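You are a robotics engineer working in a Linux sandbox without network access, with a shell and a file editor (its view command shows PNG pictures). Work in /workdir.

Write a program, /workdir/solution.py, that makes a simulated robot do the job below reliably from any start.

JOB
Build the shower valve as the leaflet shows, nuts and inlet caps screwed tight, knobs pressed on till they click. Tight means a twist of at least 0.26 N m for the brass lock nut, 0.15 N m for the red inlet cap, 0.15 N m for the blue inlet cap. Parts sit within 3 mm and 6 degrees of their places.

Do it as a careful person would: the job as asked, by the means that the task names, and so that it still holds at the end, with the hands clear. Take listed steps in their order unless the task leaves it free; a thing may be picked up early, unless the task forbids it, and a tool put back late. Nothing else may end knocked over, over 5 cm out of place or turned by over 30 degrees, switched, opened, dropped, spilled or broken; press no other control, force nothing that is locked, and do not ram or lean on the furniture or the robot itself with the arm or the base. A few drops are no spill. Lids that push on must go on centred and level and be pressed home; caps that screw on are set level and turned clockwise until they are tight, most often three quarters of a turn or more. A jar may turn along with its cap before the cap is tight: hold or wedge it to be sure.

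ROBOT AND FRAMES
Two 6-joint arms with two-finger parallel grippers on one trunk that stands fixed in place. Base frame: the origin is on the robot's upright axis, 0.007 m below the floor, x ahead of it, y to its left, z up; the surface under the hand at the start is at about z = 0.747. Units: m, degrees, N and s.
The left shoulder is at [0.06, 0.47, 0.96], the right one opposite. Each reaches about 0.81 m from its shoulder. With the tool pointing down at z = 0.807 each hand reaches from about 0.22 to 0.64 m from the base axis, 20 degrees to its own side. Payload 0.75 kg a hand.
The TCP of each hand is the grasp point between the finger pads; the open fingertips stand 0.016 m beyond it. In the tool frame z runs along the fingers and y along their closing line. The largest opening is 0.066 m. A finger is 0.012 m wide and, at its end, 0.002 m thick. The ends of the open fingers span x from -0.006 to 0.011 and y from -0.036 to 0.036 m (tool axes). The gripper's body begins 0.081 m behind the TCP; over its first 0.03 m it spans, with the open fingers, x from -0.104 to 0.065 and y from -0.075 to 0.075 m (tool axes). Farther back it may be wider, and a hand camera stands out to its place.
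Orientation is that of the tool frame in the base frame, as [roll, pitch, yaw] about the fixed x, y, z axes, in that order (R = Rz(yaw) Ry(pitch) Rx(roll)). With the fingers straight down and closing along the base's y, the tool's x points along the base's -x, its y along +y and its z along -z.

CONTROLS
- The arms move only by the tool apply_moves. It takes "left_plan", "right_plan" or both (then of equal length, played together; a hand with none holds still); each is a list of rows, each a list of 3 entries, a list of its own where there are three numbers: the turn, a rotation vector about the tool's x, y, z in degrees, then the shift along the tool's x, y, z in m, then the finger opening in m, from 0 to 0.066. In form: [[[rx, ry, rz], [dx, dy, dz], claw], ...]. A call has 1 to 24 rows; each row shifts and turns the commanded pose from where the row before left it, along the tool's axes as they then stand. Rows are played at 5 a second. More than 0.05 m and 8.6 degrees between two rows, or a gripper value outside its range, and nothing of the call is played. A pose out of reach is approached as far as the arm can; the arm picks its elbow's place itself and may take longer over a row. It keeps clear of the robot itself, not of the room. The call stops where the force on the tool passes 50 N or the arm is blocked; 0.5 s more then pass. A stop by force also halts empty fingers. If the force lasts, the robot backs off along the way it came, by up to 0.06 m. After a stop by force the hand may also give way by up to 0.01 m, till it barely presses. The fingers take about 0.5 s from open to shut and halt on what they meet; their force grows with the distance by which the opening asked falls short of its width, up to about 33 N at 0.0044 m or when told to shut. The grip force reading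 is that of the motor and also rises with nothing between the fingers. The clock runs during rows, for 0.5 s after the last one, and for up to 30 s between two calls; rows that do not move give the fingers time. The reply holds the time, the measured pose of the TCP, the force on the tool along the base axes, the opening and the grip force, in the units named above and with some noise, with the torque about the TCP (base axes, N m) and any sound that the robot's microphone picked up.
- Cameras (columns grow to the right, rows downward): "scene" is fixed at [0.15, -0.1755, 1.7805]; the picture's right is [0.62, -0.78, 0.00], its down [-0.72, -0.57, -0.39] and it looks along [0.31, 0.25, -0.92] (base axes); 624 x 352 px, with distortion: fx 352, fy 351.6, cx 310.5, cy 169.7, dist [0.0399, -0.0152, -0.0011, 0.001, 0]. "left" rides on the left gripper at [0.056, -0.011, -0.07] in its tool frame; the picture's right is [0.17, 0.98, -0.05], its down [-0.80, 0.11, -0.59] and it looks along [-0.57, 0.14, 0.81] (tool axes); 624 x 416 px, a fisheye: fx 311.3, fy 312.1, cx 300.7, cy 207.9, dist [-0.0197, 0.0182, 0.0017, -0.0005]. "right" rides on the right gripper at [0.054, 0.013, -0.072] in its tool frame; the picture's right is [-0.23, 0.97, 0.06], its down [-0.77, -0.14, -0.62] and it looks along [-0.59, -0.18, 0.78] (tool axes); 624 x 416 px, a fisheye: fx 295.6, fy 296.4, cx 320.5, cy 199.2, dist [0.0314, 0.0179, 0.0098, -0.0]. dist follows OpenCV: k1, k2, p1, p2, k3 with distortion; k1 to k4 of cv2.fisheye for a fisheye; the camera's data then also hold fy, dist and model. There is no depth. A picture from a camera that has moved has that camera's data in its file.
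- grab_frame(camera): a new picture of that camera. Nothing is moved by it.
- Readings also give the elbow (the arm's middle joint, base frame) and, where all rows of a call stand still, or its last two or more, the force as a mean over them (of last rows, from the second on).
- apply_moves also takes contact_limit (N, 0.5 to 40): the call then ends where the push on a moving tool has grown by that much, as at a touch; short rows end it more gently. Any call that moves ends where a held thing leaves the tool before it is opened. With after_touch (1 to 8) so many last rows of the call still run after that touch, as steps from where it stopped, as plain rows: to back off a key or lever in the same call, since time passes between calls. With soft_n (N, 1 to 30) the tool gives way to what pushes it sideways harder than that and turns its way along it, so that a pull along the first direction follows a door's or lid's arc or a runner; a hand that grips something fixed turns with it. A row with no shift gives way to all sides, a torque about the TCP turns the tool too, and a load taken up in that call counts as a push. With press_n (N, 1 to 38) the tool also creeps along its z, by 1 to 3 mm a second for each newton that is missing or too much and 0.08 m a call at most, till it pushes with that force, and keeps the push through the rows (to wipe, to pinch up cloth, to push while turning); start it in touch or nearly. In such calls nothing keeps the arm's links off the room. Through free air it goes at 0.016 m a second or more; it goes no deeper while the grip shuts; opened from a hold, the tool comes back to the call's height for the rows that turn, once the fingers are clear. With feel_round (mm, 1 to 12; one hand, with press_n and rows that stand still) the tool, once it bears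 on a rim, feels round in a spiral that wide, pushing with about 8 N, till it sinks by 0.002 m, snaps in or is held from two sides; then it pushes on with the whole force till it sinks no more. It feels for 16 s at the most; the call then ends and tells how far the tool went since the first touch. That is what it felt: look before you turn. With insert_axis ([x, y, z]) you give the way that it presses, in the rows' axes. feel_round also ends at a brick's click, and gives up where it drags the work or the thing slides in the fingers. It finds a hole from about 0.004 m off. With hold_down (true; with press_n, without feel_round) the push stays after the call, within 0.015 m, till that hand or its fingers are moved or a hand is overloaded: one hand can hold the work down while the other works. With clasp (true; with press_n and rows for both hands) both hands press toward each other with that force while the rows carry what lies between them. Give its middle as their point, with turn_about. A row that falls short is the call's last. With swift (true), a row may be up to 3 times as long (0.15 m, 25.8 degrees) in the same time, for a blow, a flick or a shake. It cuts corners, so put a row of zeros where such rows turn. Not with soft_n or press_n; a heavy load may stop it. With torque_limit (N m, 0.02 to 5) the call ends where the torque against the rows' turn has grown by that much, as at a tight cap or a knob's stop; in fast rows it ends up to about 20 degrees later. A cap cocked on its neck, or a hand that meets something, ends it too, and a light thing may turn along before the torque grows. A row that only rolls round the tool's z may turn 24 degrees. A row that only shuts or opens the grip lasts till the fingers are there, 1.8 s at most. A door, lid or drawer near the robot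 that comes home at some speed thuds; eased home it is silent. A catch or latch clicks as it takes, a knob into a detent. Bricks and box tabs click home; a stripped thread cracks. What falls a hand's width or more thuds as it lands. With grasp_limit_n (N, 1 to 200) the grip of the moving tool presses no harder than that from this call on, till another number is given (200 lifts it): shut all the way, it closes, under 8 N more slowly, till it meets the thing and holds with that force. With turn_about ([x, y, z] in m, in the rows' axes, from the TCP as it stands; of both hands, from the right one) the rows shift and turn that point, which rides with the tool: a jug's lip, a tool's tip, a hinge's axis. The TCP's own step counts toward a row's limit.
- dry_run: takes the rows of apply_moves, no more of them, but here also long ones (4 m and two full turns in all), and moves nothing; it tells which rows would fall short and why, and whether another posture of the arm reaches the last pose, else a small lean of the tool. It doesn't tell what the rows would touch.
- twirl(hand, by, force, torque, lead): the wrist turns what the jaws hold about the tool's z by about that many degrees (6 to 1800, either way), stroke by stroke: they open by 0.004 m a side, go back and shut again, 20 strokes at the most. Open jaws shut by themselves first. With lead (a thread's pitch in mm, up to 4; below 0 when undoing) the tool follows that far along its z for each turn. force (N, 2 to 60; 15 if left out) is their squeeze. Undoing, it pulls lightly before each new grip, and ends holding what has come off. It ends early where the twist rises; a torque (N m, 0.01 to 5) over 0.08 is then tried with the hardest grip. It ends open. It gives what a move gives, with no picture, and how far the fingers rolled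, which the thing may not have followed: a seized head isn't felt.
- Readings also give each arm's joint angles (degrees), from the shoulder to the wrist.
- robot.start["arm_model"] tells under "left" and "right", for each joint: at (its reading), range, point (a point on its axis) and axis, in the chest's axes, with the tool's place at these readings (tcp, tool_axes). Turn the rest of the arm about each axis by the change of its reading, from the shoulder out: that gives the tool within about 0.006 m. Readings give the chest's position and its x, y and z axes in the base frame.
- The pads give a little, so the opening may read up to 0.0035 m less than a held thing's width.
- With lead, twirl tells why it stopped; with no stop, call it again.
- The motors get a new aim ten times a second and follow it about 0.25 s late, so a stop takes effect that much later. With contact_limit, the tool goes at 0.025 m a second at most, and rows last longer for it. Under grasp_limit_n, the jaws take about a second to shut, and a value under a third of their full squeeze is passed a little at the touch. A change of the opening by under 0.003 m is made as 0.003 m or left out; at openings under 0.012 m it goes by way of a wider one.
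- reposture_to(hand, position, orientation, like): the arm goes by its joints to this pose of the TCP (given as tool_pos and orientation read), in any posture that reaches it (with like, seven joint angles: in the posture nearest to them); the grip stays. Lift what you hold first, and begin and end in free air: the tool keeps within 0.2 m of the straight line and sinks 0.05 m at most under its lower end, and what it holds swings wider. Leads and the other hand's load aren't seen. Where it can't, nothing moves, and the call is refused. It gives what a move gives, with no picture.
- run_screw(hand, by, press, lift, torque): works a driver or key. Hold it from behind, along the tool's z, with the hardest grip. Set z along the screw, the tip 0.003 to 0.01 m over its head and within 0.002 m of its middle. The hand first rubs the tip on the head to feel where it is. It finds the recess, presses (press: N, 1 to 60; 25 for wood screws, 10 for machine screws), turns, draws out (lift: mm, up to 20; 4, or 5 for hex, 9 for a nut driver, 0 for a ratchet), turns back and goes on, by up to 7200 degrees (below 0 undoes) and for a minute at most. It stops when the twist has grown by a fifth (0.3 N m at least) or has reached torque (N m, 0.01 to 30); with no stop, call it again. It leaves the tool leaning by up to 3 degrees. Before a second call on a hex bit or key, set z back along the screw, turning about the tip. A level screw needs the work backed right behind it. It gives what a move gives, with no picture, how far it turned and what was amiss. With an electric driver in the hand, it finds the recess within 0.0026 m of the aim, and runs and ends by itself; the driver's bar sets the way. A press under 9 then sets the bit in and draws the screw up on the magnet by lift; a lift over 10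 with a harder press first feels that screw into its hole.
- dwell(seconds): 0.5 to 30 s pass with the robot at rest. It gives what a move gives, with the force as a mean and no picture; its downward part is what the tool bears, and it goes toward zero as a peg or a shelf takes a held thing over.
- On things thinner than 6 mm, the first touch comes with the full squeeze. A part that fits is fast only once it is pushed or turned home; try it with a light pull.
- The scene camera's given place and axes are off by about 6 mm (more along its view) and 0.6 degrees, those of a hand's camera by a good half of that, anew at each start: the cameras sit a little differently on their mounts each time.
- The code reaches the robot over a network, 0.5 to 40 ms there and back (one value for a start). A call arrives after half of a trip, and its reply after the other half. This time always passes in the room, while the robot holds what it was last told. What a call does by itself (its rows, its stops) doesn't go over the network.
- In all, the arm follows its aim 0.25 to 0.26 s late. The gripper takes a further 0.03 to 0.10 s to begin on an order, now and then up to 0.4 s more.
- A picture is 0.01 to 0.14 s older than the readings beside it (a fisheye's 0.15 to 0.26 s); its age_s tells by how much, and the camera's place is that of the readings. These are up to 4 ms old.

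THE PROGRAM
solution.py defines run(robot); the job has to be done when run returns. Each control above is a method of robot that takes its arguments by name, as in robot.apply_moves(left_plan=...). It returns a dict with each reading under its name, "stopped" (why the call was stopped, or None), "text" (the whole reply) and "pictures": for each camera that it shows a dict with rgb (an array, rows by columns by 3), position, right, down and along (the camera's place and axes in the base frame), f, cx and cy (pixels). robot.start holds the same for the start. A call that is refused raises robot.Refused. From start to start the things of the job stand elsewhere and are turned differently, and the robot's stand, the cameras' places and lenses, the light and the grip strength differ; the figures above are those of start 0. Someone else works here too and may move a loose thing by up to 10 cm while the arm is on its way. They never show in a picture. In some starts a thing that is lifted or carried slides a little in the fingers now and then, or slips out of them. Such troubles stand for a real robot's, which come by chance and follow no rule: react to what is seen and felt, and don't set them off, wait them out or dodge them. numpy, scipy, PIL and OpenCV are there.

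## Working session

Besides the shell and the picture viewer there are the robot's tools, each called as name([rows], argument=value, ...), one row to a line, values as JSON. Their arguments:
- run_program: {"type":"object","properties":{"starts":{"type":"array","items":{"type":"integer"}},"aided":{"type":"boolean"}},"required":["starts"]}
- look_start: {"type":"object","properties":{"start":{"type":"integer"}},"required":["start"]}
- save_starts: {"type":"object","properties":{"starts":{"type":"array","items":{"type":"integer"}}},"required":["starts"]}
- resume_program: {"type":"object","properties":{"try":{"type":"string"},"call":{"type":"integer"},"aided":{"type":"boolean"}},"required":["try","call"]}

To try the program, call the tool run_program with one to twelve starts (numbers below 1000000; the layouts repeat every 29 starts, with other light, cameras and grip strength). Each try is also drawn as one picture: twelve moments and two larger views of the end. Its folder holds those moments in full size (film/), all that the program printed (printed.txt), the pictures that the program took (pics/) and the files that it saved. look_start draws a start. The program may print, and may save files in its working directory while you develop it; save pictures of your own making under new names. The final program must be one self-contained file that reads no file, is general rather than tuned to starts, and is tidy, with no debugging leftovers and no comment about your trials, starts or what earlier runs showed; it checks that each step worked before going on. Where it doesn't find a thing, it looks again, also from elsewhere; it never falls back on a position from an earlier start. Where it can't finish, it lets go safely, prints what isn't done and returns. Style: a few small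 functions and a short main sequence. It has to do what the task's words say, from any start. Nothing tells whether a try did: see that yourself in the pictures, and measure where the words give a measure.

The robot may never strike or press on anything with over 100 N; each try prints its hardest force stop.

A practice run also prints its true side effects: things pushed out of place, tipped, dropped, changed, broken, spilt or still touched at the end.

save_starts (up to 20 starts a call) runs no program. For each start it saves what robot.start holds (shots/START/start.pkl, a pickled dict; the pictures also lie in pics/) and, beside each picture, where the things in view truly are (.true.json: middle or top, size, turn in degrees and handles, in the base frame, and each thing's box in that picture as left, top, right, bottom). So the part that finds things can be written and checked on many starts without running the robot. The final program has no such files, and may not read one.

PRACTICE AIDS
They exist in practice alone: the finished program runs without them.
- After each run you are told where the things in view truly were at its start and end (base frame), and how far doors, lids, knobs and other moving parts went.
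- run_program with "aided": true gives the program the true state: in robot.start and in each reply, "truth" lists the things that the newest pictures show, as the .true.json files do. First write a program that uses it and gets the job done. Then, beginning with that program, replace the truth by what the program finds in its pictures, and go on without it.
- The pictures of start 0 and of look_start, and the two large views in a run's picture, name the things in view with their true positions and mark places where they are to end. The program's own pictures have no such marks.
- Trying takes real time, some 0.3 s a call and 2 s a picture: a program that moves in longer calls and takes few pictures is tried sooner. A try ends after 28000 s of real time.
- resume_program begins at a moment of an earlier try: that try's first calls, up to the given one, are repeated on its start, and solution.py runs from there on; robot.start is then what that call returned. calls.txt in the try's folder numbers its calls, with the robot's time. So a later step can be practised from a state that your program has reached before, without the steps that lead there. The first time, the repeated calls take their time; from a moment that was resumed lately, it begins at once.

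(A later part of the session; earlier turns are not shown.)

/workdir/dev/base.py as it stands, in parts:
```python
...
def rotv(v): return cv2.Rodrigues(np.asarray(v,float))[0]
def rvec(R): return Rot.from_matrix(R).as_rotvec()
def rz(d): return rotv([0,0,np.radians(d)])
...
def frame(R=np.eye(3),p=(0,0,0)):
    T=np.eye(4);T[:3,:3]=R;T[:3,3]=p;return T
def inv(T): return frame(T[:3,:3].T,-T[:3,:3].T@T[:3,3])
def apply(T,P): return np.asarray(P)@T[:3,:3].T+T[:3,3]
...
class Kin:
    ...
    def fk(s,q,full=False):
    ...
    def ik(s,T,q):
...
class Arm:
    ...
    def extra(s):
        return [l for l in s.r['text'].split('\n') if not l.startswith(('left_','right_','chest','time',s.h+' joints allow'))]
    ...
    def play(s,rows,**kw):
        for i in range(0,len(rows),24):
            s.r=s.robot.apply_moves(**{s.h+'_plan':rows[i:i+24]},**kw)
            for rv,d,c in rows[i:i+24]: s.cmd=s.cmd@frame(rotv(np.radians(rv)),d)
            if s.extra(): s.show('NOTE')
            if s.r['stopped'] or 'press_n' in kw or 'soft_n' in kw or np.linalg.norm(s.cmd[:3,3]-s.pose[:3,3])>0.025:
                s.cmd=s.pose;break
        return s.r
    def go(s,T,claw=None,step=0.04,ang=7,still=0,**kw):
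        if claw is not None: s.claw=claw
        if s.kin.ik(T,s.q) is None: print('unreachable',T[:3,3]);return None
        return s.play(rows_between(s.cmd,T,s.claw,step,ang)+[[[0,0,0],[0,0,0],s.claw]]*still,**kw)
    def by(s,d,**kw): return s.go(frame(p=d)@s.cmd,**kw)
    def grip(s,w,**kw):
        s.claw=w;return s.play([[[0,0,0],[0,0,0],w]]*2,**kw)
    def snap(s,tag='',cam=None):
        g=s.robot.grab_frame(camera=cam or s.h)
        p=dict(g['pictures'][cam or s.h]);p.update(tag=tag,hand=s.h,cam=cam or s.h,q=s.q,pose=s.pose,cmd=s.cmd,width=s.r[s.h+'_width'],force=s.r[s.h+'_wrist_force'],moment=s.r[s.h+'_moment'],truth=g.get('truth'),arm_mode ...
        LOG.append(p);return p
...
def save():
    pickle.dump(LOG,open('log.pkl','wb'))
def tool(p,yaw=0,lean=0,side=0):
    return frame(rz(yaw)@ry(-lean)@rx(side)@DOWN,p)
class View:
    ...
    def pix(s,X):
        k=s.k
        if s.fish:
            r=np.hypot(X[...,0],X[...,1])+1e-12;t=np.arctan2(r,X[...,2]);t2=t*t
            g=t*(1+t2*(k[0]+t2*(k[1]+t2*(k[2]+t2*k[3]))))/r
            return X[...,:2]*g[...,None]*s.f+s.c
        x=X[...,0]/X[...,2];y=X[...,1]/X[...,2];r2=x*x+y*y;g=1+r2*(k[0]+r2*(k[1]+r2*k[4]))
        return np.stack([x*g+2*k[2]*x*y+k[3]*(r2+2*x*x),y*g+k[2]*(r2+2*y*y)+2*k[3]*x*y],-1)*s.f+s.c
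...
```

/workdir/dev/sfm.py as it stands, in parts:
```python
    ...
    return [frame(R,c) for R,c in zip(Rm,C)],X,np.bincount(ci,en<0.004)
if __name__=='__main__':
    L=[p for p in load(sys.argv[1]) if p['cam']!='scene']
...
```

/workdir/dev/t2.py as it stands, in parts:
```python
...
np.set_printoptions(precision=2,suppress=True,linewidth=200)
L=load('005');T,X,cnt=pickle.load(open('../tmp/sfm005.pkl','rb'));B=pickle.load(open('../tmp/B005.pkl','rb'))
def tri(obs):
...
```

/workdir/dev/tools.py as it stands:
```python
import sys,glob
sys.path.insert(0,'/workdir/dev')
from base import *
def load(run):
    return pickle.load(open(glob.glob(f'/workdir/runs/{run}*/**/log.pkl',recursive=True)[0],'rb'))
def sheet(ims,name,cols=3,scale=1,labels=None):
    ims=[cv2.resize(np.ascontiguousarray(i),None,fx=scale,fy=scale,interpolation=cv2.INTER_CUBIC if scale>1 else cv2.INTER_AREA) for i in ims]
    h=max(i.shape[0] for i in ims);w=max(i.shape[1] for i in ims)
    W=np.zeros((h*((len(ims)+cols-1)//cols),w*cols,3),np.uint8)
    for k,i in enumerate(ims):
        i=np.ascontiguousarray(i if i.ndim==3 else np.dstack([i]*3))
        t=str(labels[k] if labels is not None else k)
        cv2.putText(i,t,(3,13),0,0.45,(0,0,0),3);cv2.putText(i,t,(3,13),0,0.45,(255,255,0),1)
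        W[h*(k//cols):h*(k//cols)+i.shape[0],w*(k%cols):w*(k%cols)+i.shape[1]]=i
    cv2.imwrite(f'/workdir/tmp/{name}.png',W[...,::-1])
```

```bash
cd /workdir/dev && cat > edge.py <<'E'
from tools import *
from scipy.optimize import least_squares
def outline(cx,cy,hx,hy,r,z,n):
    """n points evenly spread round a rounded rectangle, with outward normals"""
    a,b=hx-r,hy-r;q=np.pi*r/2
    seg=np.array([2*b,q,2*a,q,2*b,q,2*a,q])+1e-12;k=np.r_[0,np.cumsum(seg)]
    t=(np.arange(n)+.5)/n*k[-1]
    ang=np.interp(t,k,np.array([0,0,1,1,2,2,3,3,4])*np.pi/2)
    N=np.stack([np.cos(ang),np.sin(ang),0*ang],-1)
    C=np.stack([np.interp(t,k,a*np.array([1,1,1,-1,-1,-1,-1,1,1]))+cx,np.interp(t,k,b*np.array([-1,1,1,1,1,-1,-1,-1,-1]))+cy,0*t+z],-1)
    return C+r*N,N
def hidden(P,eye,solids):
    d=eye-P;top=max(s[5] for s in solids)
    t=np.linspace(0,1,24)[None,:]*((top-P[:,2])/d[:,2])[:,None]+(1.5/d[:,2])[:,None]
    Q=P[:,None]+d[:,None]*t[...,None];h=np.zeros(len(P),bool)
    for cx,cy,hx,hy,r,z in solids:
        h|=((np.hypot(np.maximum(abs(Q[...,0]-cx)-hx+r,0),np.maximum(abs(Q[...,1]-cy)-hy+r,0))<r+0.7)&(Q[...,2]<z)).any(1)
    return h
def sample(img,uv):
    uv=uv.astype(np.float32);sh=uv.shape[:-1];uv=uv.reshape(-1,sh[-1],2)
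    return cv2.remap(img,uv[...,0],uv[...,1],cv2.INTER_LINEAR).reshape(sh+img.shape[2:])
def prep(v):
    if not hasattr(v,'img'):
        v.img=cv2.GaussianBlur(v.rgb.astype(np.float32),(0,0),0.7)
        dark=cv2.morphologyEx((v.img.max(2)<45).astype(np.uint8),cv2.MORPH_OPEN,np.ones((3,3)))
        n,lab=cv2.connectedComponents(dark);keep=np.unique(lab[-3]);keep=keep[keep>0]
        bad=np.isin(lab,keep).astype(np.uint8);bad[[0,-1]]=1;bad[:,[0,-1]]=1
        v.free=1-cv2.dilate(bad,np.ones((9,9)))
def find_edges(v,uv,n,reach):
    s=np.arange(-reach-1,reach+1.01,0.5)
    t=np.stack([-n[:,1],n[:,0]],-1)
    prof=sum(sample(v.img,uv[:,None]+n[:,None]*s[:,None]+k*t[:,None]) for k in (-1,0,1))/3
    g=np.linalg.norm(prof[:,2:]-prof[:,:-2],axis=2);s=s[1:-1]
    pk=(g[:,1:-1]>=g[:,:-2])&(g[:,1:-1]>g[:,2:])
    sc=pk*np.minimum(g[:,1:-1],25+0.1*g[:,1:-1])*np.exp(-0.5*(s[1:-1]/reach/0.7)**2)
    k=sc.argmax(1)+1;i=np.arange(len(k));a,b,c=g[i,k-1],g[i,k],g[i,k+1]
    off=s[k]+0.25*(a-c)/np.minimum(a-2*b+c,-1e-6)
    return off,(sc.max(1)>0)&(b>6)
G0=dict(pz=8,pr=10,lx=34,ly=-59.5,lw=19,lh=7,bx=66,by=18,br=11.5,bo=14,kx=92,ky=25,kr=16,kz=32,ix=34,iy=-36,iz=42,ir=7,io=9.5,sx=100,sy=60,sz=10,sr=3.7)
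def curves(g):
    C=[(0,0,110,70,g['pr'],g['pz'],170),(0,g['by'],g['kx'],g['ky'],g['kr'],g['kz'],130)]
    for s in (-1,1):
        C+=[(s*g['lx'],g['ly'],g['lw'],g['lh'],0.01,g['pz']+.3,36)]+[(s*g['ix'],g['iy'],r,r,r,g['iz'],20) for r in (g['ir'],g['io'])]
        C+=[(s*g['sx'],t*g['sy'],g['sr'],g['sr'],g['sr'],g['sz'],8) for t in (-1,1)]
    for s in (-1,0,1): C+=[(s*g['bx'],g['by'],r,r,r,56,28) for r in (g['br'],g['bo'])]
    o=[outline(*c) for c in C]
    return np.vstack([a for a,b in o]),np.vstack([b for a,b in o]),np.repeat(np.arange(len(C)),[c[-1] for c in C])
SOL=[(0,18,92,25,16,32)]+[(s*66,18,14,14,14,56) for s in (-1,0,1)]+[(s*66,18,17,17,17,42) for s in (-1,0,1)]+[x for s in (-1,1) for x in [(s*34,-36,10,10,10,42),(s*34,-36,13,13,13,34),(s*34,-20,7,20,1,28),(s*50,-36,15,11,1,30),(s*66,52,11,10,1,30)]]
if __name__=='__main__':
    np.set_printoptions(precision=2,suppress=True,linewidth=200)
    L=load('005');T,X,cnt=pickle.load(open('../tmp/sfm005.pkl','rb'));B=pickle.load(open('../tmp/B005.pkl','rb'))@frame(p=[.0031,.001,-.009])
    ix=[i for i,p in enumerate(L) if p['tag']=='body' and cnt[i]>10]
    V=[View(L[i]) for i in ix];M=[inv(T[i])@B for i in ix]
    for v,m in zip(V,M): prep(v);m[:3,3]*=1000/0.985
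    g=dict(G0);keys=list(g)
    for reach in (6,4,3,2,2,1.5,1.5):
        P,N,ci=curves(g);obs=[]
        for v,m in zip(V,M):
            eye=inv(m)[:3,3]
            uv=v.pix(apply(m,P));t=v.pix(apply(m,P+0.1*np.cross([0,0,1],N)))-uv;t/=np.linalg.norm(t,axis=1)[:,None];n=np.stack([-t[:,1],t[:,0]],-1)
            off,ok=find_edges(v,uv,n,reach);ok&=~hidden(P,eye,SOL)&(sample(v.free,uv)>0)&~((ci==0)&(((eye-P)*N).sum(1)>0))
            obs.append((ok,(uv+n*off[:,None])[ok],n[ok]))
        def res(x):
            P=curves(dict(zip(keys,x)))[0];d=x[len(keys):].reshape(-1,6)
            return np.concatenate([((v.pix(apply(m@frame(rotv(e[3:]/100),e[:3]),P[ok]))-uv)*n).sum(1) for v,m,e,(ok,uv,n) in zip(V,M,d,obs)]+[(x[:len(keys)]-x0[:len(keys)])*(5 if reach>5 else .2)])
        x0=np.r_[[g[k] for k in keys],np.zeros(6*len(V))]
        s=least_squares(res,x0,loss='cauchy',f_scale=reach/5,max_nfev=8)
        g=dict(zip(keys,s.x));M=[m@frame(rotv(e[3:]/100),e[:3]) for m,e in zip(M,s.x[len(keys):].reshape(-1,6))]
        print(reach,np.median(abs(s.fun)),len(s.fun))
    print({k:round(float(x),2) for k,x in g.items()})
    ims=[]
    for k in (5,9,12,-1):
        v,m,(ok,uv,n)=V[k],M[k],obs[k];im=cv2.resize(v.rgb,None,fx=2.4,fy=2.4,interpolation=cv2.INTER_CUBIC)
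        for p in v.pix(apply(m,P[ok])): cv2.circle(im,tuple(np.round((p+.5)*2.4-.5).astype(int)),1,(0,255,0),-1)
        ims.append(im[:580,270:1170])
    sheet(ims,'a',2)
E
time python3 edge.py
```

```text
6 0.3101830784558043 10653
4 0.25898682440156595 10603
3 0.24804876043126223 10617
2 0.2260186646956857 10460
2 0.22802129286866707 10458
1.5 0.21821211604240193 10262
1.5 0.21940352770224464 10260
{'pz': 7.94, 'pr': 11.6, 'lx': 33.71, 'ly': -59.52, 'lw': 18.82, 'lh': 7.16, 'bx': 65.44, 'by': 18.52, 'br': 10.97, 'bo': 13.08, 'kx': 91.02, 'ky': 25.12, 'kr': 12.52, 'kz': 33.67, 'ix': 33.63, 'iy': -35.9, 'iz': 41.3, 'ir': 7.32, 'io': 9.65, 'sx': 99.01, 'sy': 58.97, 'sz': 9.89, 'sr': 3.35}
real	0m21.619s
user	0m31.458s
sys	0m0.425s
```

View /workdir/tmp/a.png

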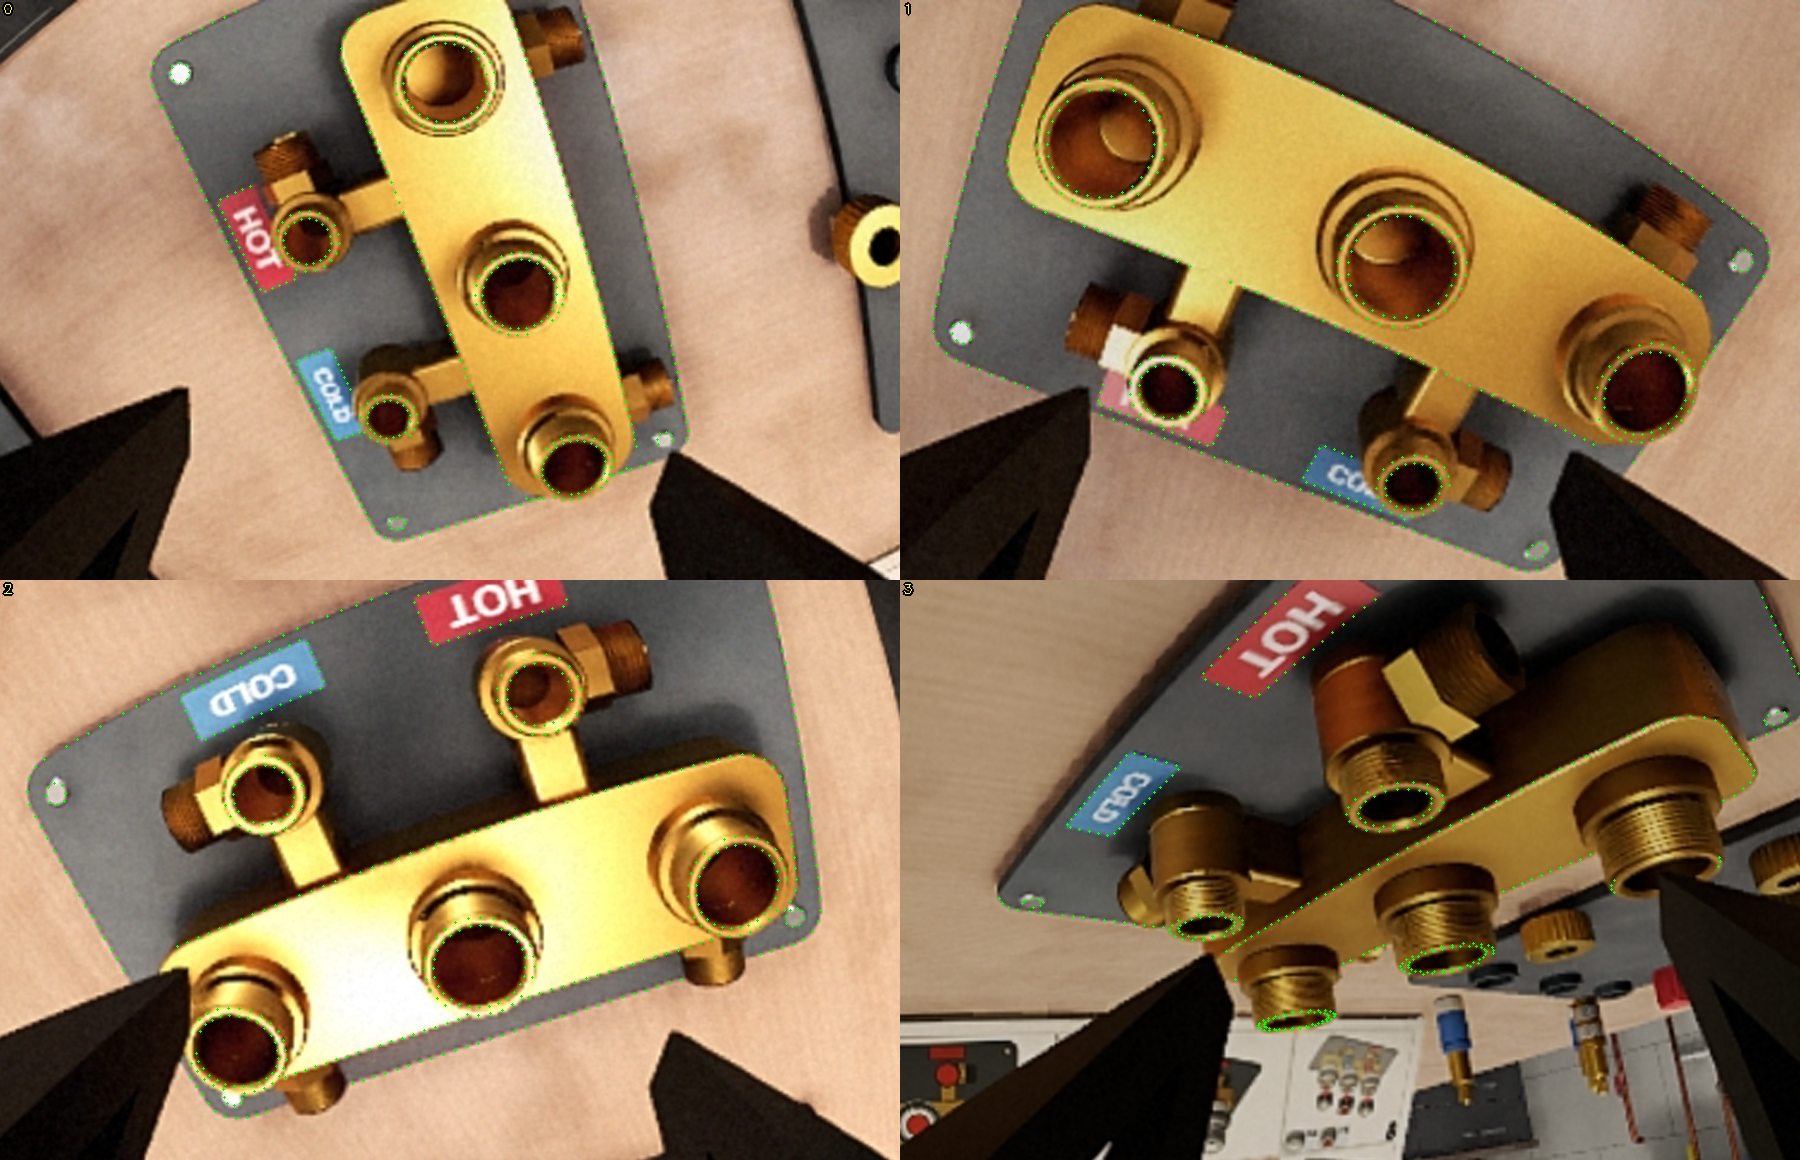

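```bash
cd /workdir/dev && cat > t3.py <<'E'
from tools import *
from scipy.optimize import least_squares
np.set_printoptions(precision=2,suppress=True,linewidth=200)
L=[p for p in load('005') if p['cam']!='scene'];T,X,cnt=pickle.load(open('../tmp/sfm005.pkl','rb'))
K={p['hand']:Kin(p['arm_model']) for p in L}
# consistency of FK with the readings, and of the mount
for p in L[::5]:
    F=K[p['hand']].fk(p['q']);M=inv(p['pose'])@View(p).T
    print(p['hand'],1000*(F[:3,3]-p['pose'][:3,3]),np.degrees(rvec(F[:3,:3].T@p['pose'][:3,:3])),1000*M[:3,3],np.degrees(rvec(M[:3,:3])))
for h in K:
    P=K[h].pt;print(np.linalg.norm(np.diff(np.vstack([P,K[h].T0[:3,3]]),axis=0),axis=1)*1000)
ix=[i for i in range(len(L)) if cnt[i]>48]
def model(p,x,mode):
    k=K[p['hand']];F,Jm,P,A=k.fk(p['q'],True)
    mass=[(1,P[2],0.8),(2,P[4],0.8),(5,(P[4]+F[:3,3])/2,1.0)]
    tau=np.array([sum(m*np.cross(c-P[j],[0,0,-9.8])@A[j] for l,c,m in mass if l>=j) for j in range(6)])
    dq=np.radians(x[:6]+(x[12:18]*tau if mode>0 else 0))
    Ft=k.fk(p['q']+dq)
    if mode>1: Ft=frame(p=k.pt[1])@frame(rotv(np.radians(x[21:24])),x[18:21]/1000)@frame(p=-k.pt[1])@Ft
    return Ft@frame(rotv(np.radians(x[9:12])),x[6:9]/1000)@inv(F)@p['T']
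for p in L: p['T']=View(p).T
for mode in (0,1,2):
    def res(x,show=False):
        G=frame(rotv(np.radians(x[3:6])),x[:3]/1000);out=[]
        for i in ix:
            p=L[i];t=T[i].copy();t[:3,3]=(t[:3,3]-[.4,0,.75])*(1+x[6]/100);t=frame(p=[.4,0,.75])@G@t
            m=model(p,x[7:31] if p['hand']=='left' else x[31:],mode)
            out.append(np.r_[1000*(m[:3,3]-t[:3,3]),np.degrees(rvec(m[:3,:3]@t[:3,:3].T))*6])
        out=np.array(out)
        if show: print('rms',np.sqrt((out**2).mean(0))/[1,1,1,6,6,6])
        return np.r_[out.ravel()/0.3,x[7:]/np.tile([3]*6+[3]*3+[.4]*3+[.3]*6+[3]*3+[.5]*3,2)]
    s=least_squares(res,np.zeros(55),max_nfev=6);print('mode',mode);res(s.x,True)
    print('G',s.x[:7]);print(s.x[7:31].reshape(4,6)[:mode+2]);print(s.x[31:].reshape(4,6)[:mode+2])
E
time python3 t3.py
```

```text
left [0.1 0.5 0.1] [ 0.04 -0.04  0.06] [ 56.67 -10.87 -72.22] [-31.87 -22.83  78.18]
left [-0.01  0.03 -0.13] [-0.02 -0.   -0.01] [ 56.79 -10.88 -71.62] [-31.87 -22.83  78.19]
left [0.19 0.01 0.43] [ 0.02 -0.01  0.01] [ 56.67 -10.99 -71.74] [-31.93 -22.76  78.19]
left [ 0.43 -0.02  0.18] [-0.04 -0.02  0.02] [ 57.01 -11.33 -71.98] [-31.83 -22.73  78.18]
left [-0.19  0.09 -0.17] [-0.01 -0.03  0.03] [ 56.96 -11.21 -72.05] [-31.9  -22.8   78.18]
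right [-0.32  0.09  0.18] [-0.01  0.02  0.09] [ 55.25  13.98 -72.43] [-24.42 -36.43  97.67]
right [ 0.35 -0.34 -0.08] [-0.   -0.   -0.05] [ 55.47  13.77 -72.41] [-24.39 -36.4   97.71]
right [-0.1  -0.13 -0.42] [-0.09 -0.05  0.01] [ 55.29  13.87 -72.06] [-24.36 -36.45  97.72]
right [ 0.2  -0.7   0.03] [-0.04  0.01 -0.09] [ 55.49  13.87 -72.41] [-24.42 -36.46  97.75]
[ 48.   305.89 199.94 100.   104.71  95.01]
[ 48.1  305.89 199.96 100.08 104.72  95.01]
mode 0
rms [0.46 0.53 0.57 0.09 0.09 0.06]
G [-0.22 -0.18 -0.26 -0.51  1.05  0.05 -0.32]
[[-0.4   0.33 -0.53  0.56  0.2  -0.31]
 [-1.27  0.71  2.93  0.05 -0.15  0.01]]
[[-0.06 -0.21 -0.03  0.64 -1.23  2.16]
 [-4.05 -1.86 -2.43 -0.03 -0.2   0.04]]
mode 1
rms [0.46 0.48 0.57 0.08 0.08 0.06]
G [-0.21 -0.2  -0.15 -0.48  1.07  0.06 -0.33]
[[-0.4   0.35 -0.34  0.57  0.22 -0.31]
 [-1.21  0.69  2.72  0.04 -0.11  0.01]
 [ 0.    0.   -0.05 -0.24 -0.2  -0.  ]]
[[-0.09  0.14 -1.19  0.7  -1.27  2.12]
 [-3.92 -1.89 -2.88 -0.02 -0.17  0.04]
 [ 0.   -0.03  0.23 -0.12 -0.29 -0.  ]]
mode 2
rms [0.43 0.51 0.39 0.04 0.07 0.06]
G [-0.07  0.27 -0.93 -0.36  1.04  0.06 -0.27]
[[-0.4   0.61 -0.42  0.6   0.15 -0.32]
 [-1.17  0.68  2.71  0.03 -0.03  0.01]
 [ 0.    0.01 -0.02 -0.04 -0.18  0.  ]
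 [ 0.02  0.18  0.03 -0.07 -0.33  0.01]]
[[-0.08 -0.1  -0.58  0.59 -1.24  2.1 ]
 [-3.45 -1.9  -2.12  0.04 -0.33  0.04]
 [-0.   -0.02  0.09 -0.18 -0.06 -0.  ]
 [-0.02 -0.18 -0.03  0.06  0.33 -0.  ]]
real	0m14.860s
user	0m16.533s
sys	0m0.060s
```

```bash
cd /workdir && cat >> dev/base.py <<'E'
CAL0={'left':([-0.4,0.33,-0.53,0.56,0.2,-0.31],[-1.27,0.71,2.93,0.05,-0.15,0.01]),'right':([-0.06,-0.21,-0.03,0.64,-1.23,2.16],[-4.05,-1.86,-2.43,-0.03,-0.2,0.04])}
class TArm(Arm):
    def __init__(s,robot,h):
        super().__init__(robot,h,pickle.load(open('/workdir/shots/0/start.pkl','rb'))['arm_model'][h]);s.dq=np.radians(CAL0[h][0])
    def to_read(s,T):
        q=s.kin.ik(T,s.q)
        if q is None: raise Exception(f'unreachable {T}')
        return s.kin.fk(q-s.dq)
    @property
    def true(s): return s.kin.fk(s.kin.ik(s.pose,s.q)+s.dq)
    def tgo(s,T,**kw): return s.go(s.to_read(T),**kw)
    def err(s,T):
        t=s.true;return np.round(np.r_[1000*(t[:3,3]-T[:3,3]),np.degrees(rvec(t[:3,:3]@T[:3,:3].T))],2)
    def tshow(s,tag=''):
        t=s.true;r,h=s.r,s.h
        print(tag,r['time'],np.round(t[:3,3]*1000,1),'z',np.round(np.degrees(t[:2,2]),1),'yaw',round(np.degrees(np.arctan2(-t[1,0],-t[0,0])),1),'F',r[h+'_wrist_force'],'M',r[h+'_moment'],'w',r[h+'_width'],r[h+'_grip_force'],s.extra())
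    def path(s,Ts,**kw):
        rows=[];a=s.cmd
        for b in Ts:
            d=inv(a)@b;rows.append([list(np.degrees(rvec(d[:3,:3]))),list(d[:3,3]),s.claw]);a=b
        return s.play(rows,**kw)
    def dither(s,amp,n,hold=1):
        q=s.kin.ik(s.cmd,s.q)
        s.path([s.kin.fk(q+np.radians(amp)*(-1)**i*(1-i/n)) for i in range(n+1) for _ in range(hold)])
E
cat > solution.py <<'E'
import sys,os
sys.path.insert(0,'/workdir/dev')
from base import *
np.set_printoptions(precision=2,suppress=True,linewidth=200)
def run(robot):
    L=TArm(robot,'left');R=TArm(robot,'right')
    R.go(tool([0.3,-0.4,1.0]))
    rng=np.random.default_rng(0)
    for k in range(10):
        T=tool(np.array([0.42,0.2,0.92])+rng.uniform(-1,1,3)*[.08,.1,.03],rng.uniform(-70,0))
        L.tgo(T)
        dq=lambda:np.degrees(L.kin.ik(L.pose,L.q)-L.kin.ik(L.cmd,L.q))
        print('arrive',L.err(T),dq(),L.r['left_wrist_force'])
        amp=np.array([.5,.5,.9,1.0,1.0,.5])*(1 if k<5 else 1.6)
        L.dither(amp,10)
        print('  dither',L.err(T),dq(),L.r['left_wrist_force'])
    B=frame(rz(-16),[0.425,0.056,0.747])
    c=apply(B,[0,0.0186,0.058])
    L.tgo(tool(c+[0,0,.05],-16),claw=0.04);L.snap()
    L.tgo(tool(c,-16),step=0.01);L.tshow('down');L.snap()
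    L.grip(0);L.tshow('grip');L.snap()
    for i in range(5):
        L.by([-0.003,0.01,0],step=0.003);L.tshow('drag')
    L.snap()
    for i in range(3):
        L.go(frame(rz(5)@L.cmd[:3,:3],L.cmd[:3,3]),ang=2);L.tshow('turn')
    L.snap()
    for i in range(4):
        L.by([0,0,0.004],step=0.003);L.tshow('lift')
    L.snap()
    L.by([0,0,-0.016],step=0.003);L.tshow('lower')
    L.grip(0.05);L.by([0,0,0.08]);L.snap()
    save()
E
```

```text
(no output)
```

run_program(starts=[0], aided=true)

```text
start 0: the program ran to its end; ended at 68 s after 46 calls; force stops 0; side effects: none; picture: runs/006_start0/film.png
truly, at the start (base frame, m): shower valve body middle [0.425, 0.056, 0.775], turned -16.0 degrees; flow cartridge middle [0.682, 0.405, 0.784], turned -157.0 degrees; chrome sleeve middle [0.416, -0.236, 0.778], turned 49.0 degrees; trim ring middle [0.357, -0.177, 0.76], turned -148.0 degrees; thermostat cartridge middle [0.635, 0.36, 0.792], turned -172.0 degrees; chrome sleeve middle [0.642, -0.321, 0.769], turned 0.0 degrees; trim ring middle [0.314, -0.253, 0.76], turned -167.0 degrees; flow cartridge middle [0.657, 0.249, 0.784], turned -14.0 degrees; chrome sleeve middle [0.49, -0.384, 0.778], turned 104.0 degrees; trim ring middle [0.3, -0.323, 0.76], turned -73.0 degrees; temperature stop ring middle [0.417, 0.398, 0.761], turned -18.0 degrees; inlet strainer middle [0.465, 0.261, 0.775], turned 91.0 degrees; inlet strainer middle [0.486, 0.364, 0.775], turned 51.0 degrees; brass lock nut middle [0.441, 0.307, 0.763], turned 52.0 degrees; flow knob middle [0.47, -0.185, 0.769], turned 83.0 degrees; brass lock nut middle [0.4, 0.243, 0.763], turned -112.0 degrees
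truly, at the end (base frame, m): shower valve body middle [0.405, 0.101, 0.775], turned -21.0 degrees; flow cartridge middle [0.682, 0.405, 0.784], turned -157.0 degrees; chrome sleeve middle [0.416, -0.236, 0.778], turned 49.0 degrees; trim ring middle [0.357, -0.177, 0.76], turned -148.0 degrees; thermostat cartridge middle [0.635, 0.36, 0.792], turned -172.0 degrees; chrome sleeve middle [0.642, -0.321, 0.769], turned 0.0 degrees; trim ring middle [0.314, -0.253, 0.76], turned -167.0 degrees; flow cartridge middle [0.657, 0.249, 0.784], turned -14.0 degrees; chrome sleeve middle [0.49, -0.384, 0.778], turned 104.0 degrees; trim ring middle [0.3, -0.323, 0.76], turned -73.0 degrees; temperature stop ring middle [0.417, 0.398, 0.761], turned -18.0 degrees; inlet strainer middle [0.465, 0.261, 0.775], turned 91.0 degrees; inlet strainer middle [0.486, 0.364, 0.775], turned 51.0 degrees; brass lock nut middle [0.441, 0.307, 0.763], turned 52.0 degrees; flow knob middle [0.47, -0.185, 0.769], turned 83.0 degrees; brass lock nut middle [0.4, 0.243, 0.763], turned -112.0 degrees
.23  0.9   3.24 -0.05 -0.47 -0.46] [ 0.03 -0.57  0.29 -0.25 -0.13 -0.38] [-4.6, 4.2, -0.6]
  dither [-0.14 -0.8   1.13  0.06  0.03  0.13] [ 0.1   0.08 -0.35 -0.03  0.33  0.24] [2.2, -2.3, 0.7]
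arrive [ -1.41   0.79 -11.53   0.91   1.48   0.33] [ 0.    1.49 -0.07  0.01  0.31  0.33] [5.1, -4.1, 0.4]
  dither [-1.91 -0.11 -9.32  0.71  1.11  0.12] [ 0.15  1.1   0.11 -0.02  0.11  0.28] [-2.1, 1.2, -1.3]
arrive [ 2.97 -1.15 -5.33  0.69  1.03  0.31] [-0.16  1.68 -1.22  0.07  0.78  0.12] [3.7, -3.0, -0.4]
  dither [-2.34  0.6  -6.91  0.69  0.88  0.01] [ 0.15  0.85  0.29 -0.02 -0.02  0.17] [0.2, -0.8, -1.4]
arrive [-4.75 -0.3  -1.04 -0.11 -0.24  0.03] [ 0.37 -0.82  1.37 -0.02 -0.82  0.41] [-3.4, 2.4, -0.7]
  dither [-1.86 -0.18  1.26 -0.04  0.11  0.02] [ 0.1  -0.3   0.18  0.1   0.2   0.09] [-2.8, 2.1, -0.8]
down 48.8 [432.9  70.7 811.6] z [ 0.4 -0.4] yaw -16.2 F [0.7, -0.5, 1.9] M [0.09, 0.11, -0.02] w 0.04 0.1 []
grip 50.0 [434.4  72.9 810.8] z [ 0.5 -0.1] yaw -16.0 F [-4.7, 4.7, 5.2] M [0.08, -0.07, 0.05] w 0.027 32.5 []
drag 51.3 [433.3  74.  810.8] z [ 1.3 -1. ] yaw -16.0 F [13.5, -15.2, 5.8] M [0.34, -0.05, 0.06] w 0.027 32.8 []
drag 52.6 [427.1  81.7 810.4] z [ 1.2 -1.1] yaw -16.5 F [11.8, -16.9, 5.1] M [0.34, -0.07, 0.07] w 0.027 32.9 []
drag 53.9 [422.   89.8 809.9] z [ 1.1 -1.2] yaw -16.6 F [10.6, -16.6, 4.9] M [0.39, -0.01, 0.1] w 0.027 33.0 []
drag 55.2 [417.5  98.4 809.3] z [ 0.9 -1.3] yaw -16.5 F [8.4, -16.8, 5.5] M [0.41, 0.01, 0.07] w 0.027 33.4 []
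drag 56.5 [413.3 106.8 808.9] z [ 0.8 -1.3] yaw -16.6 F [7.8, -17.9, 5.2] M [0.43, -0.05, 0.12] w 0.027 33.6 []
turn 57.6 [412.  108.2 808.9] z [ 0.7 -1.4] yaw -12.3 F [2.8, -15.7, 2.9] M [0.19, -0.19, -0.12] w 0.0265 33.1 []
turn 58.8 [410.9 108.5 808.9] z [ 0.4 -1.4] yaw -8.0 F [0.4, -11.8, 2.1] M [0.11, -0.27, -0.27] w 0.0262 33.3 []
turn 60.1 [409.8 108.3 808.8] z [ 0.3 -1.2] yaw -3.4 F [-2.3, -10.1, 6.3] M [-0.05, -0.27, -0.38] w 0.0262 32.5 []
lift 61.0 [410.4 112.1 809.1] z [ 0.1 -0.4] yaw -2.2 F [0.3, -7.7, -1.1] M [-0.23, -0.07, -0.09] w 0.0259 32.6 []
lift 61.9 [410.4 112.2 809. ] z [ 0.1 -0.4] yaw -2.2 F [1.8, -10.2, -0.9] M [-0.26, -0.28, -0.22] w 0.0259 32.9 []
lift 62.8 [410.4 115.6 809.2] z [-0.4  0.1] yaw -1.8 F [0.0, -8.1, -4.9] M [-0.39, -0.15, -0.02] w 0.0262 32.3 []
lift 63.7 [410.4 118.5 809.2] z [-0.8  0.5] yaw -1.5 F [1.2, -5.4, -7.4] M [-0.54, -0.2, -0.04] w 0.0262 33.1 []
lower 65.4 [410.6 118.5 809. ] z [-0.6  0.4] yaw -1.5 F [-7.6, 0.9, 9.0] M [0.2, 0.18, -0.06] w 0.0259 32.8 []
```

```bash
cd /workdir && head -20 runs/006_start0/printed.txt; cd dev; python3 -c "
from tools import *
L=load('006')
sheet([L[i]['rgb'] for i in (0,1,2,3,4,6)],'a',3,1)"
```

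```text
arrive [-0.78  1.94  2.33  0.2   0.15  0.5 ] [-0.09 -0.34  0.12 -0.06  0.47  0.42] [-3.2, 3.4, 0.1]
  dither [ 0.43  0.75 -1.08  0.14  0.02  0.  ] [-0.06  0.11  0.02 -0.1  -0.03 -0.03] [-4.2, 1.5, -1.0]
arrive [  1.15  -2.63 -11.71   0.31   1.01  -0.3 ] [ 0.18  1.78 -0.48  0.14 -0.26 -0.16] [5.7, -2.2, -0.7]
  dither [ -0.55   0.06 -11.4    0.41   1.29   0.2 ] [-0.05  1.47 -0.03  0.18 -0.09  0.09] [1.7, -1.4, -1.7]
arrive [ 0.81 -0.18 -6.94  0.38  1.09  0.49] [-0.1   1.3  -0.48  0.16  0.33  0.34] [4.9, -2.3, -0.5]
  dither [-0.68  0.21 -7.43  0.36  0.86 -0.11] [-0.01  0.93  0.16  0.06 -0.15 -0.14] [1.6, 0.0, -0.7]
arrive [-2.27  2.12 -0.38  0.01 -0.31 -0.29] [ 0.06 -1.28  2.42 -0.21 -1.37 -0.23] [-5.7, 5.4, -2.1]
  dither [ 0.7  -0.61  1.39  0.13 -0.11  0.19] [ 0.06  0.32 -0.86 -0.17  0.53  0.24] [1.8, -2.6, 2.5]
arrive [ -2.05  -1.93 -13.41   1.02   1.4   -0.55] [ 0.37  1.85 -0.51 -0.12  0.38 -0.15] [5.2, -4.2, -0.4]
  dither [ -1.95   0.57 -12.3    0.87   1.39   0.15] [ 0.06  1.48 -0.08  0.01  0.24  0.21] [2.0, -1.5, -1.7]
arrive [ -0.43  -1.55 -10.63   1.3    0.87  -0.15] [ 0.24  1.81 -0.71 -0.16  0.46  0.13] [3.4, -4.6, -0.5]
  dither [ 0.98 -0.84 -6.11  0.87  0.41  0.05] [ 0.08  1.2  -0.65 -0.24  0.39  0.2 ] [-0.3, 1.5, -1.5]
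arrive [-0.23  0.9   3.24 -0.05 -0.47 -0.46] [ 0.03 -0.57  0.29 -0.25 -0.13 -0.38] [-4.6, 4.2, -0.6]
  dither [-0.14 -0.8   1.13  0.06  0.03  0.13] [ 0.1   0.08 -0.35 -0.03  0.33  0.24] [2.2, -2.3, 0.7]
arrive [ -1.41   0.79 -11.53   0.91   1.48   0.33] [ 0.    1.49 -0.07  0.01  0.31  0.33] [5.1, -4.1, 0.4]
  dither [-1.91 -0.11 -9.32  0.71  1.11  0.12] [ 0.15  1.1   0.11 -0.02  0.11  0.28] [-2.1, 1.2, -1.3]
arrive [ 2.97 -1.15 -5.33  0.69  1.03  0.31] [-0.16  1.68 -1.22  0.07  0.78  0.12] [3.7, -3.0, -0.4]
  dither [-2.34  0.6  -6.91  0.69  0.88  0.01] [ 0.15  0.85  0.29 -0.02 -0.02  0.17] [0.2, -0.8, -1.4]
arrive [-4.75 -0.3  -1.04 -0.11 -0.24  0.03] [ 0.37 -0.82  1.37 -0.02 -0.82  0.41] [-3.4, 2.4, -0.7]
  dither [-1.86 -0.18  1.26 -0.04  0.11  0.02] [ 0.1  -0.3   0.18  0.1   0.2   0.09] [-2.8, 2.1, -0.8]
```

View /workdir/tmp/a.png

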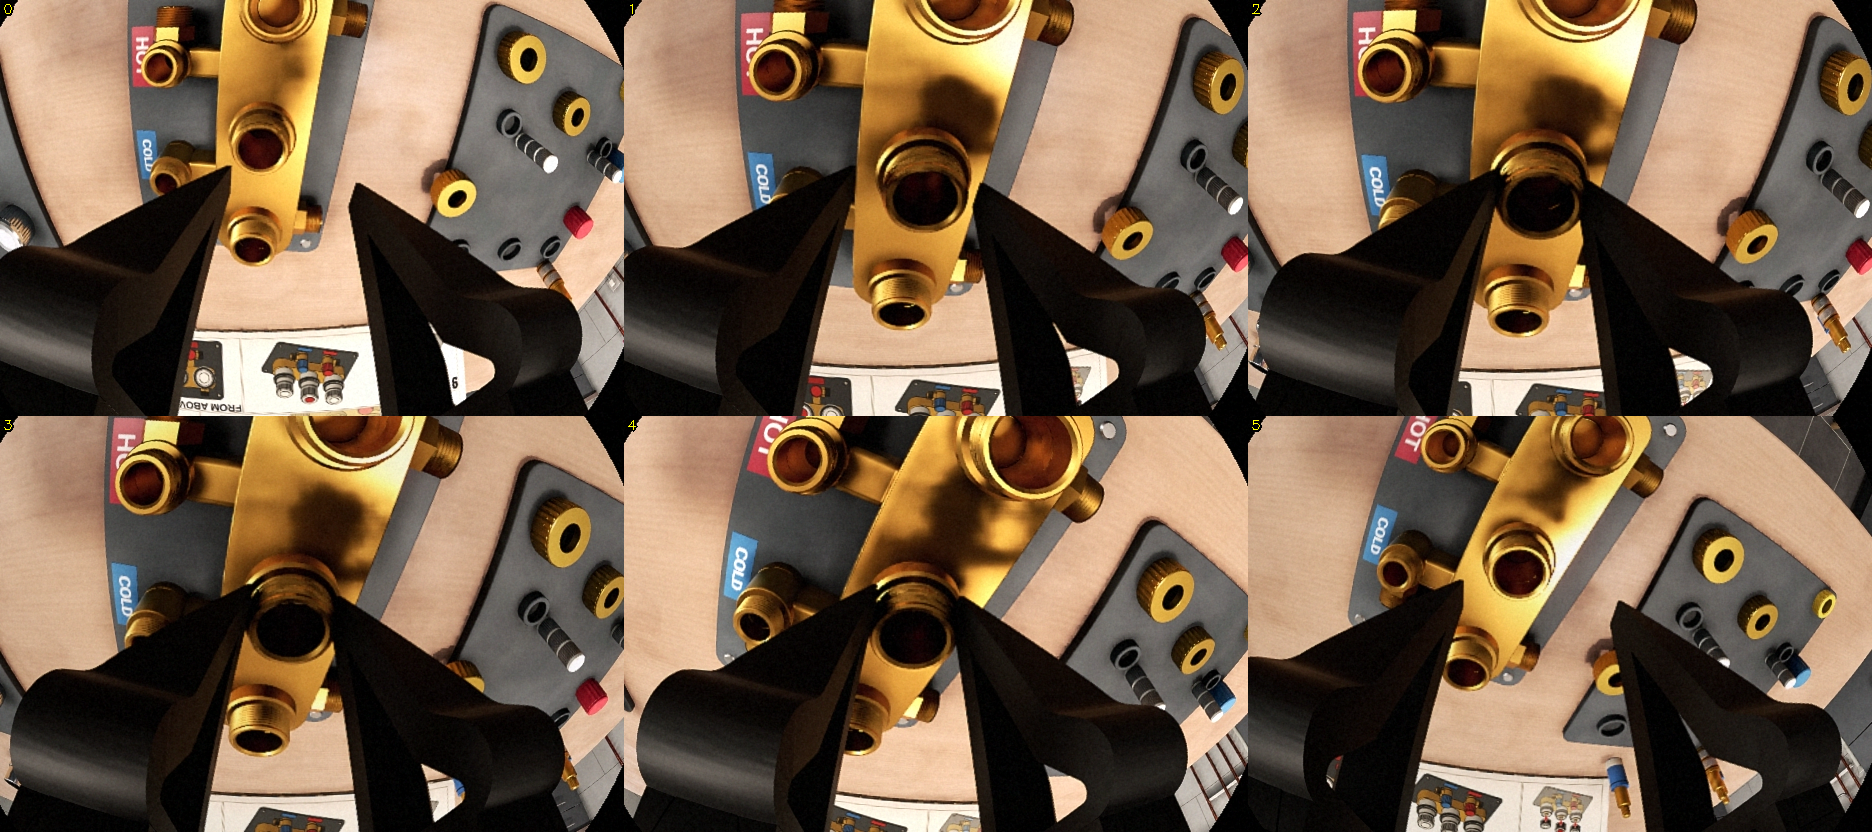

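```bash
cd /workdir && cat > solution.py <<'E'
import sys,os
sys.path.insert(0,'/workdir/dev')
from base import *
np.set_printoptions(precision=2,suppress=True,linewidth=200)
def run(robot):
    L=TArm(robot,'left');R=TArm(robot,'right')
    R.go(tool([0.3,-0.4,1.0]))
    L.r=R.r
    out=[]
    for a,p in ((L,[0.42,0.12,0.92]),(R,[0.33,-0.25,0.92])):
        a.go(tool(p,0));q0=a.kin.ik(a.cmd,a.q);d=0
        seq=[.3]*7+[.04]*14+[0]*2+[-.25]*16+[-.04]*14+[0]*2+[.25]*16+[-1]*4+[0]*2+[1]*4+[0]*2
        for s in seq:
            d+=s;q=q0+np.radians(d)*np.array([1,1,-1,1,1,1])
            a.path([a.kin.fk(q)])
            out.append(np.r_[np.degrees(q-q0),np.degrees(a.kin.ik(a.pose,a.q)-q0),a.r[a.h+'_wrist_force'],a.r[a.h+'_moment'],q])
    np.save('sys.npy',out)
E
```

```text
(no output)
```

run_program(starts=[0,1])

```text
start 0: the program ran to its end; ended at 125 s after 169 calls; force stops 0; side effects: none; picture: runs/007_start0/film.png
truly, at the start (base frame, m): shower valve body middle [0.425, 0.056, 0.775], turned -16.0 degrees; flow cartridge middle [0.682, 0.405, 0.784], turned -157.0 degrees; chrome sleeve middle [0.416, -0.236, 0.778], turned 49.0 degrees; trim ring middle [0.357, -0.177, 0.76], turned -148.0 degrees; thermostat cartridge middle [0.635, 0.36, 0.792], turned -172.0 degrees; chrome sleeve middle [0.642, -0.321, 0.769], turned 0.0 degrees; trim ring middle [0.314, -0.253, 0.76], turned -167.0 degrees; flow cartridge middle [0.657, 0.249, 0.784], turned -14.0 degrees; chrome sleeve middle [0.49, -0.384, 0.778], turned 104.0 degrees; trim ring middle [0.3, -0.323, 0.76], turned -73.0 degrees; temperature stop ring middle [0.417, 0.398, 0.761], turned -18.0 degrees; inlet strainer middle [0.465, 0.261, 0.775], turned 91.0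 degrees; inlet strainer middle [0.486, 0.364, 0.775], turned 51.0 degrees; brass lock nut middle [0.441, 0.307, 0.763], turned 52.0 degrees; flow knob middle [0.47, -0.185, 0.769], turned 83.0 degrees; brass lock nut middle [0.4, 0.243, 0.763], turned -112.0 degrees
truly, at the end (base frame, m): shower valve body middle [0.425, 0.056, 0.775], turned -16.0 degrees; flow cartridge middle [0.682, 0.405, 0.784], turned -157.0 degrees; chrome sleeve middle [0.416, -0.236, 0.778], turned 49.0 degrees; trim ring middle [0.357, -0.177, 0.76], turned -148.0 degrees; thermostat cartridge middle [0.635, 0.36, 0.792], turned -172.0 degrees; chrome sleeve middle [0.642, -0.321, 0.769], turned 0.0 degrees; trim ring middle [0.314, -0.253, 0.76], turned -167.0 degrees; flow cartridge middle [0.657, 0.249, 0.784], turned -14.0 degrees; chrome sleeve middle [0.49, -0.384, 0.778], turned 104.0 degrees; trim ring middle [0.3, -0.323, 0.76], turned -73.0 degrees; temperature stop ring middle [0.417, 0.398, 0.761], turned -18.0 degrees; inlet strainer middle [0.465, 0.261, 0.775], turned 91.0 degrees; inlet strainer middle [0.486, 0.364, 0.775], turned 51.0 degrees; brass lock nut middle [0.441, 0.307, 0.763], turned 52.0 degrees; flow knob middle [0.47, -0.185, 0.769], turned 83.0 degrees; brass lock nut middle [0.4, 0.243, 0.763], turned -112.0 degrees

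start 1: the program ran to its end; ended at 128 s after 169 calls; force stops 0; side effects: none; picture: runs/007_start1/film.png
truly, at the start (base frame, m): shower valve body middle [0.482, -0.028, 0.777], turned 16.0 degrees; flow cartridge middle [0.678, 0.279, 0.786], turned -67.0 degrees; chrome sleeve middle [0.654, -0.261, 0.779], turned 65.0 degrees; trim ring middle [0.454, -0.265, 0.761], turned -87.0 degrees; thermostat cartridge middle [0.693, 0.176, 0.786], turned -94.0 degrees; chrome sleeve middle [0.708, -0.424, 0.771], turned -1.0 degrees; trim ring middle [0.432, -0.34, 0.761], turned -72.0 degrees; flow cartridge middle [0.731, 0.274, 0.786], turned -157.0 degrees; chrome sleeve middle [0.597, -0.451, 0.779], turned 98.0 degrees; trim ring middle [0.411, -0.472, 0.76], turned -24.0 degrees; temperature stop ring middle [0.497, 0.25, 0.762], turned -13.0 degrees; inlet strainer middle [0.454, 0.176, 0.777], turned -88.0 degrees; inlet strainer middle [0.481, 0.162, 0.777], turned 6.0 degrees; brass lock nut middle [0.559, 0.285, 0.764], turned 76.0 degrees; flow knob middle [0.54, -0.254, 0.77], turned -10.0 degrees; brass lock nut middle [0.444, 0.318, 0.764], turned -84.0 degrees
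truly, at the end (base frame, m): shower valve body middle [0.482, -0.028, 0.777], turned 16.0 degrees; flow cartridge middle [0.678, 0.279, 0.786], turned -67.0 degrees; chrome sleeve middle [0.654, -0.261, 0.779], turned 65.0 degrees; trim ring middle [0.454, -0.265, 0.761], turned -87.0 degrees; thermostat cartridge middle [0.693, 0.176, 0.786], turned -94.0 degrees; chrome sleeve middle [0.708, -0.424, 0.771], turned -1.0 degrees; trim ring middle [0.432, -0.34, 0.761], turned -72.0 degrees; flow cartridge middle [0.731, 0.274, 0.786], turned -157.0 degrees; chrome sleeve middle [0.597, -0.451, 0.779], turned 98.0 degrees; trim ring middle [0.411, -0.472, 0.76], turned -24.0 degrees; temperature stop ring middle [0.497, 0.25, 0.762], turned -13.0 degrees; inlet strainer middle [0.454, 0.176, 0.777], turned -88.0 degrees; inlet strainer middle [0.481, 0.162, 0.777], turned 6.0 degrees; brass lock nut middle [0.559, 0.285, 0.764], turned 76.0 degrees; flow knob middle [0.54, -0.254, 0.77], turned -10.0 degrees; brass lock nut middle [0.444, 0.318, 0.764], turned -84.0 degrees
```

```bash
cd /workdir/dev && ls -la --time-style=full-iso ../runs/00[78]*/{solution.py,sys.npy} && cat >> tools.py <<'E'
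def plot(series,w=460,h=300,dots=True):
    im=np.full((h,w,3),255,np.uint8);a=np.concatenate([np.asarray(s).reshape(-1,2) for s in series]);lo=a.min(0);hi=a.max(0)+1e-9
    f=lambda s:np.round((np.asarray(s)-lo)/(hi-lo)*[w-60,-(h-40)]+[45,h-20]).astype(np.int32)
    for ax in (0,1):
        st=10**np.floor(np.log10(hi[ax]-lo[ax]));st=st/5 if (hi-lo)[ax]/st<2 else st/2 if (hi-lo)[ax]/st<5 else st
        for t in np.arange(np.ceil(lo[ax]/st)*st,hi[ax],st):
            p=f([[t,lo[1]],[t,hi[1]]] if ax==0 else [[lo[0],t],[hi[0],t]]);cv2.line(im,p[0],p[1],(215,215,215))
            cv2.putText(im,f'{round(t,6):g}',(p[0][0]-8,h-5) if ax==0 else (2,p[0][1]+4),0,0.35,(0,0,0))
    for s,c in zip(series,[(220,0,0),(0,0,220),(0,150,0),(0,0,0),(200,120,0),(150,0,150)]*9):
        p=f(s);cv2.polylines(im,[p],False,c)
        if dots:
            for q in p: cv2.circle(im,q,2,c,-1)
    return im
E
python3 -c "
from tools import *
ims=[]
A=[np.load(f) for f in sorted(glob.glob('../runs/00[78]*/sys.npy'))]
S=[x for a in A for x in np.split(a,2)]
for j in range(6):
    ims.append(plot([np.c_[np.arange(len(a)),a[:,6+j]-a[:,j]] for a in S],620,330))
sheet(ims,'a',3)
"
```

```text
-rw-r--r-- 1 agent agent   724 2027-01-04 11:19:45.450829252 +0000 ../runs/007_start0/solution.py
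-rw-r--r-- 1 agent agent 32000 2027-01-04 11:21:05.400799306 +0000 ../runs/007_start0/sys.npy
-rw-r--r-- 1 agent agent   724 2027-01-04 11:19:49.712296442 +0000 ../runs/007_start1/solution.py
-rw-r--r-- 1 agent agent 32000 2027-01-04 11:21:11.838993400 +0000 ../runs/007_start1/sys.npy
```

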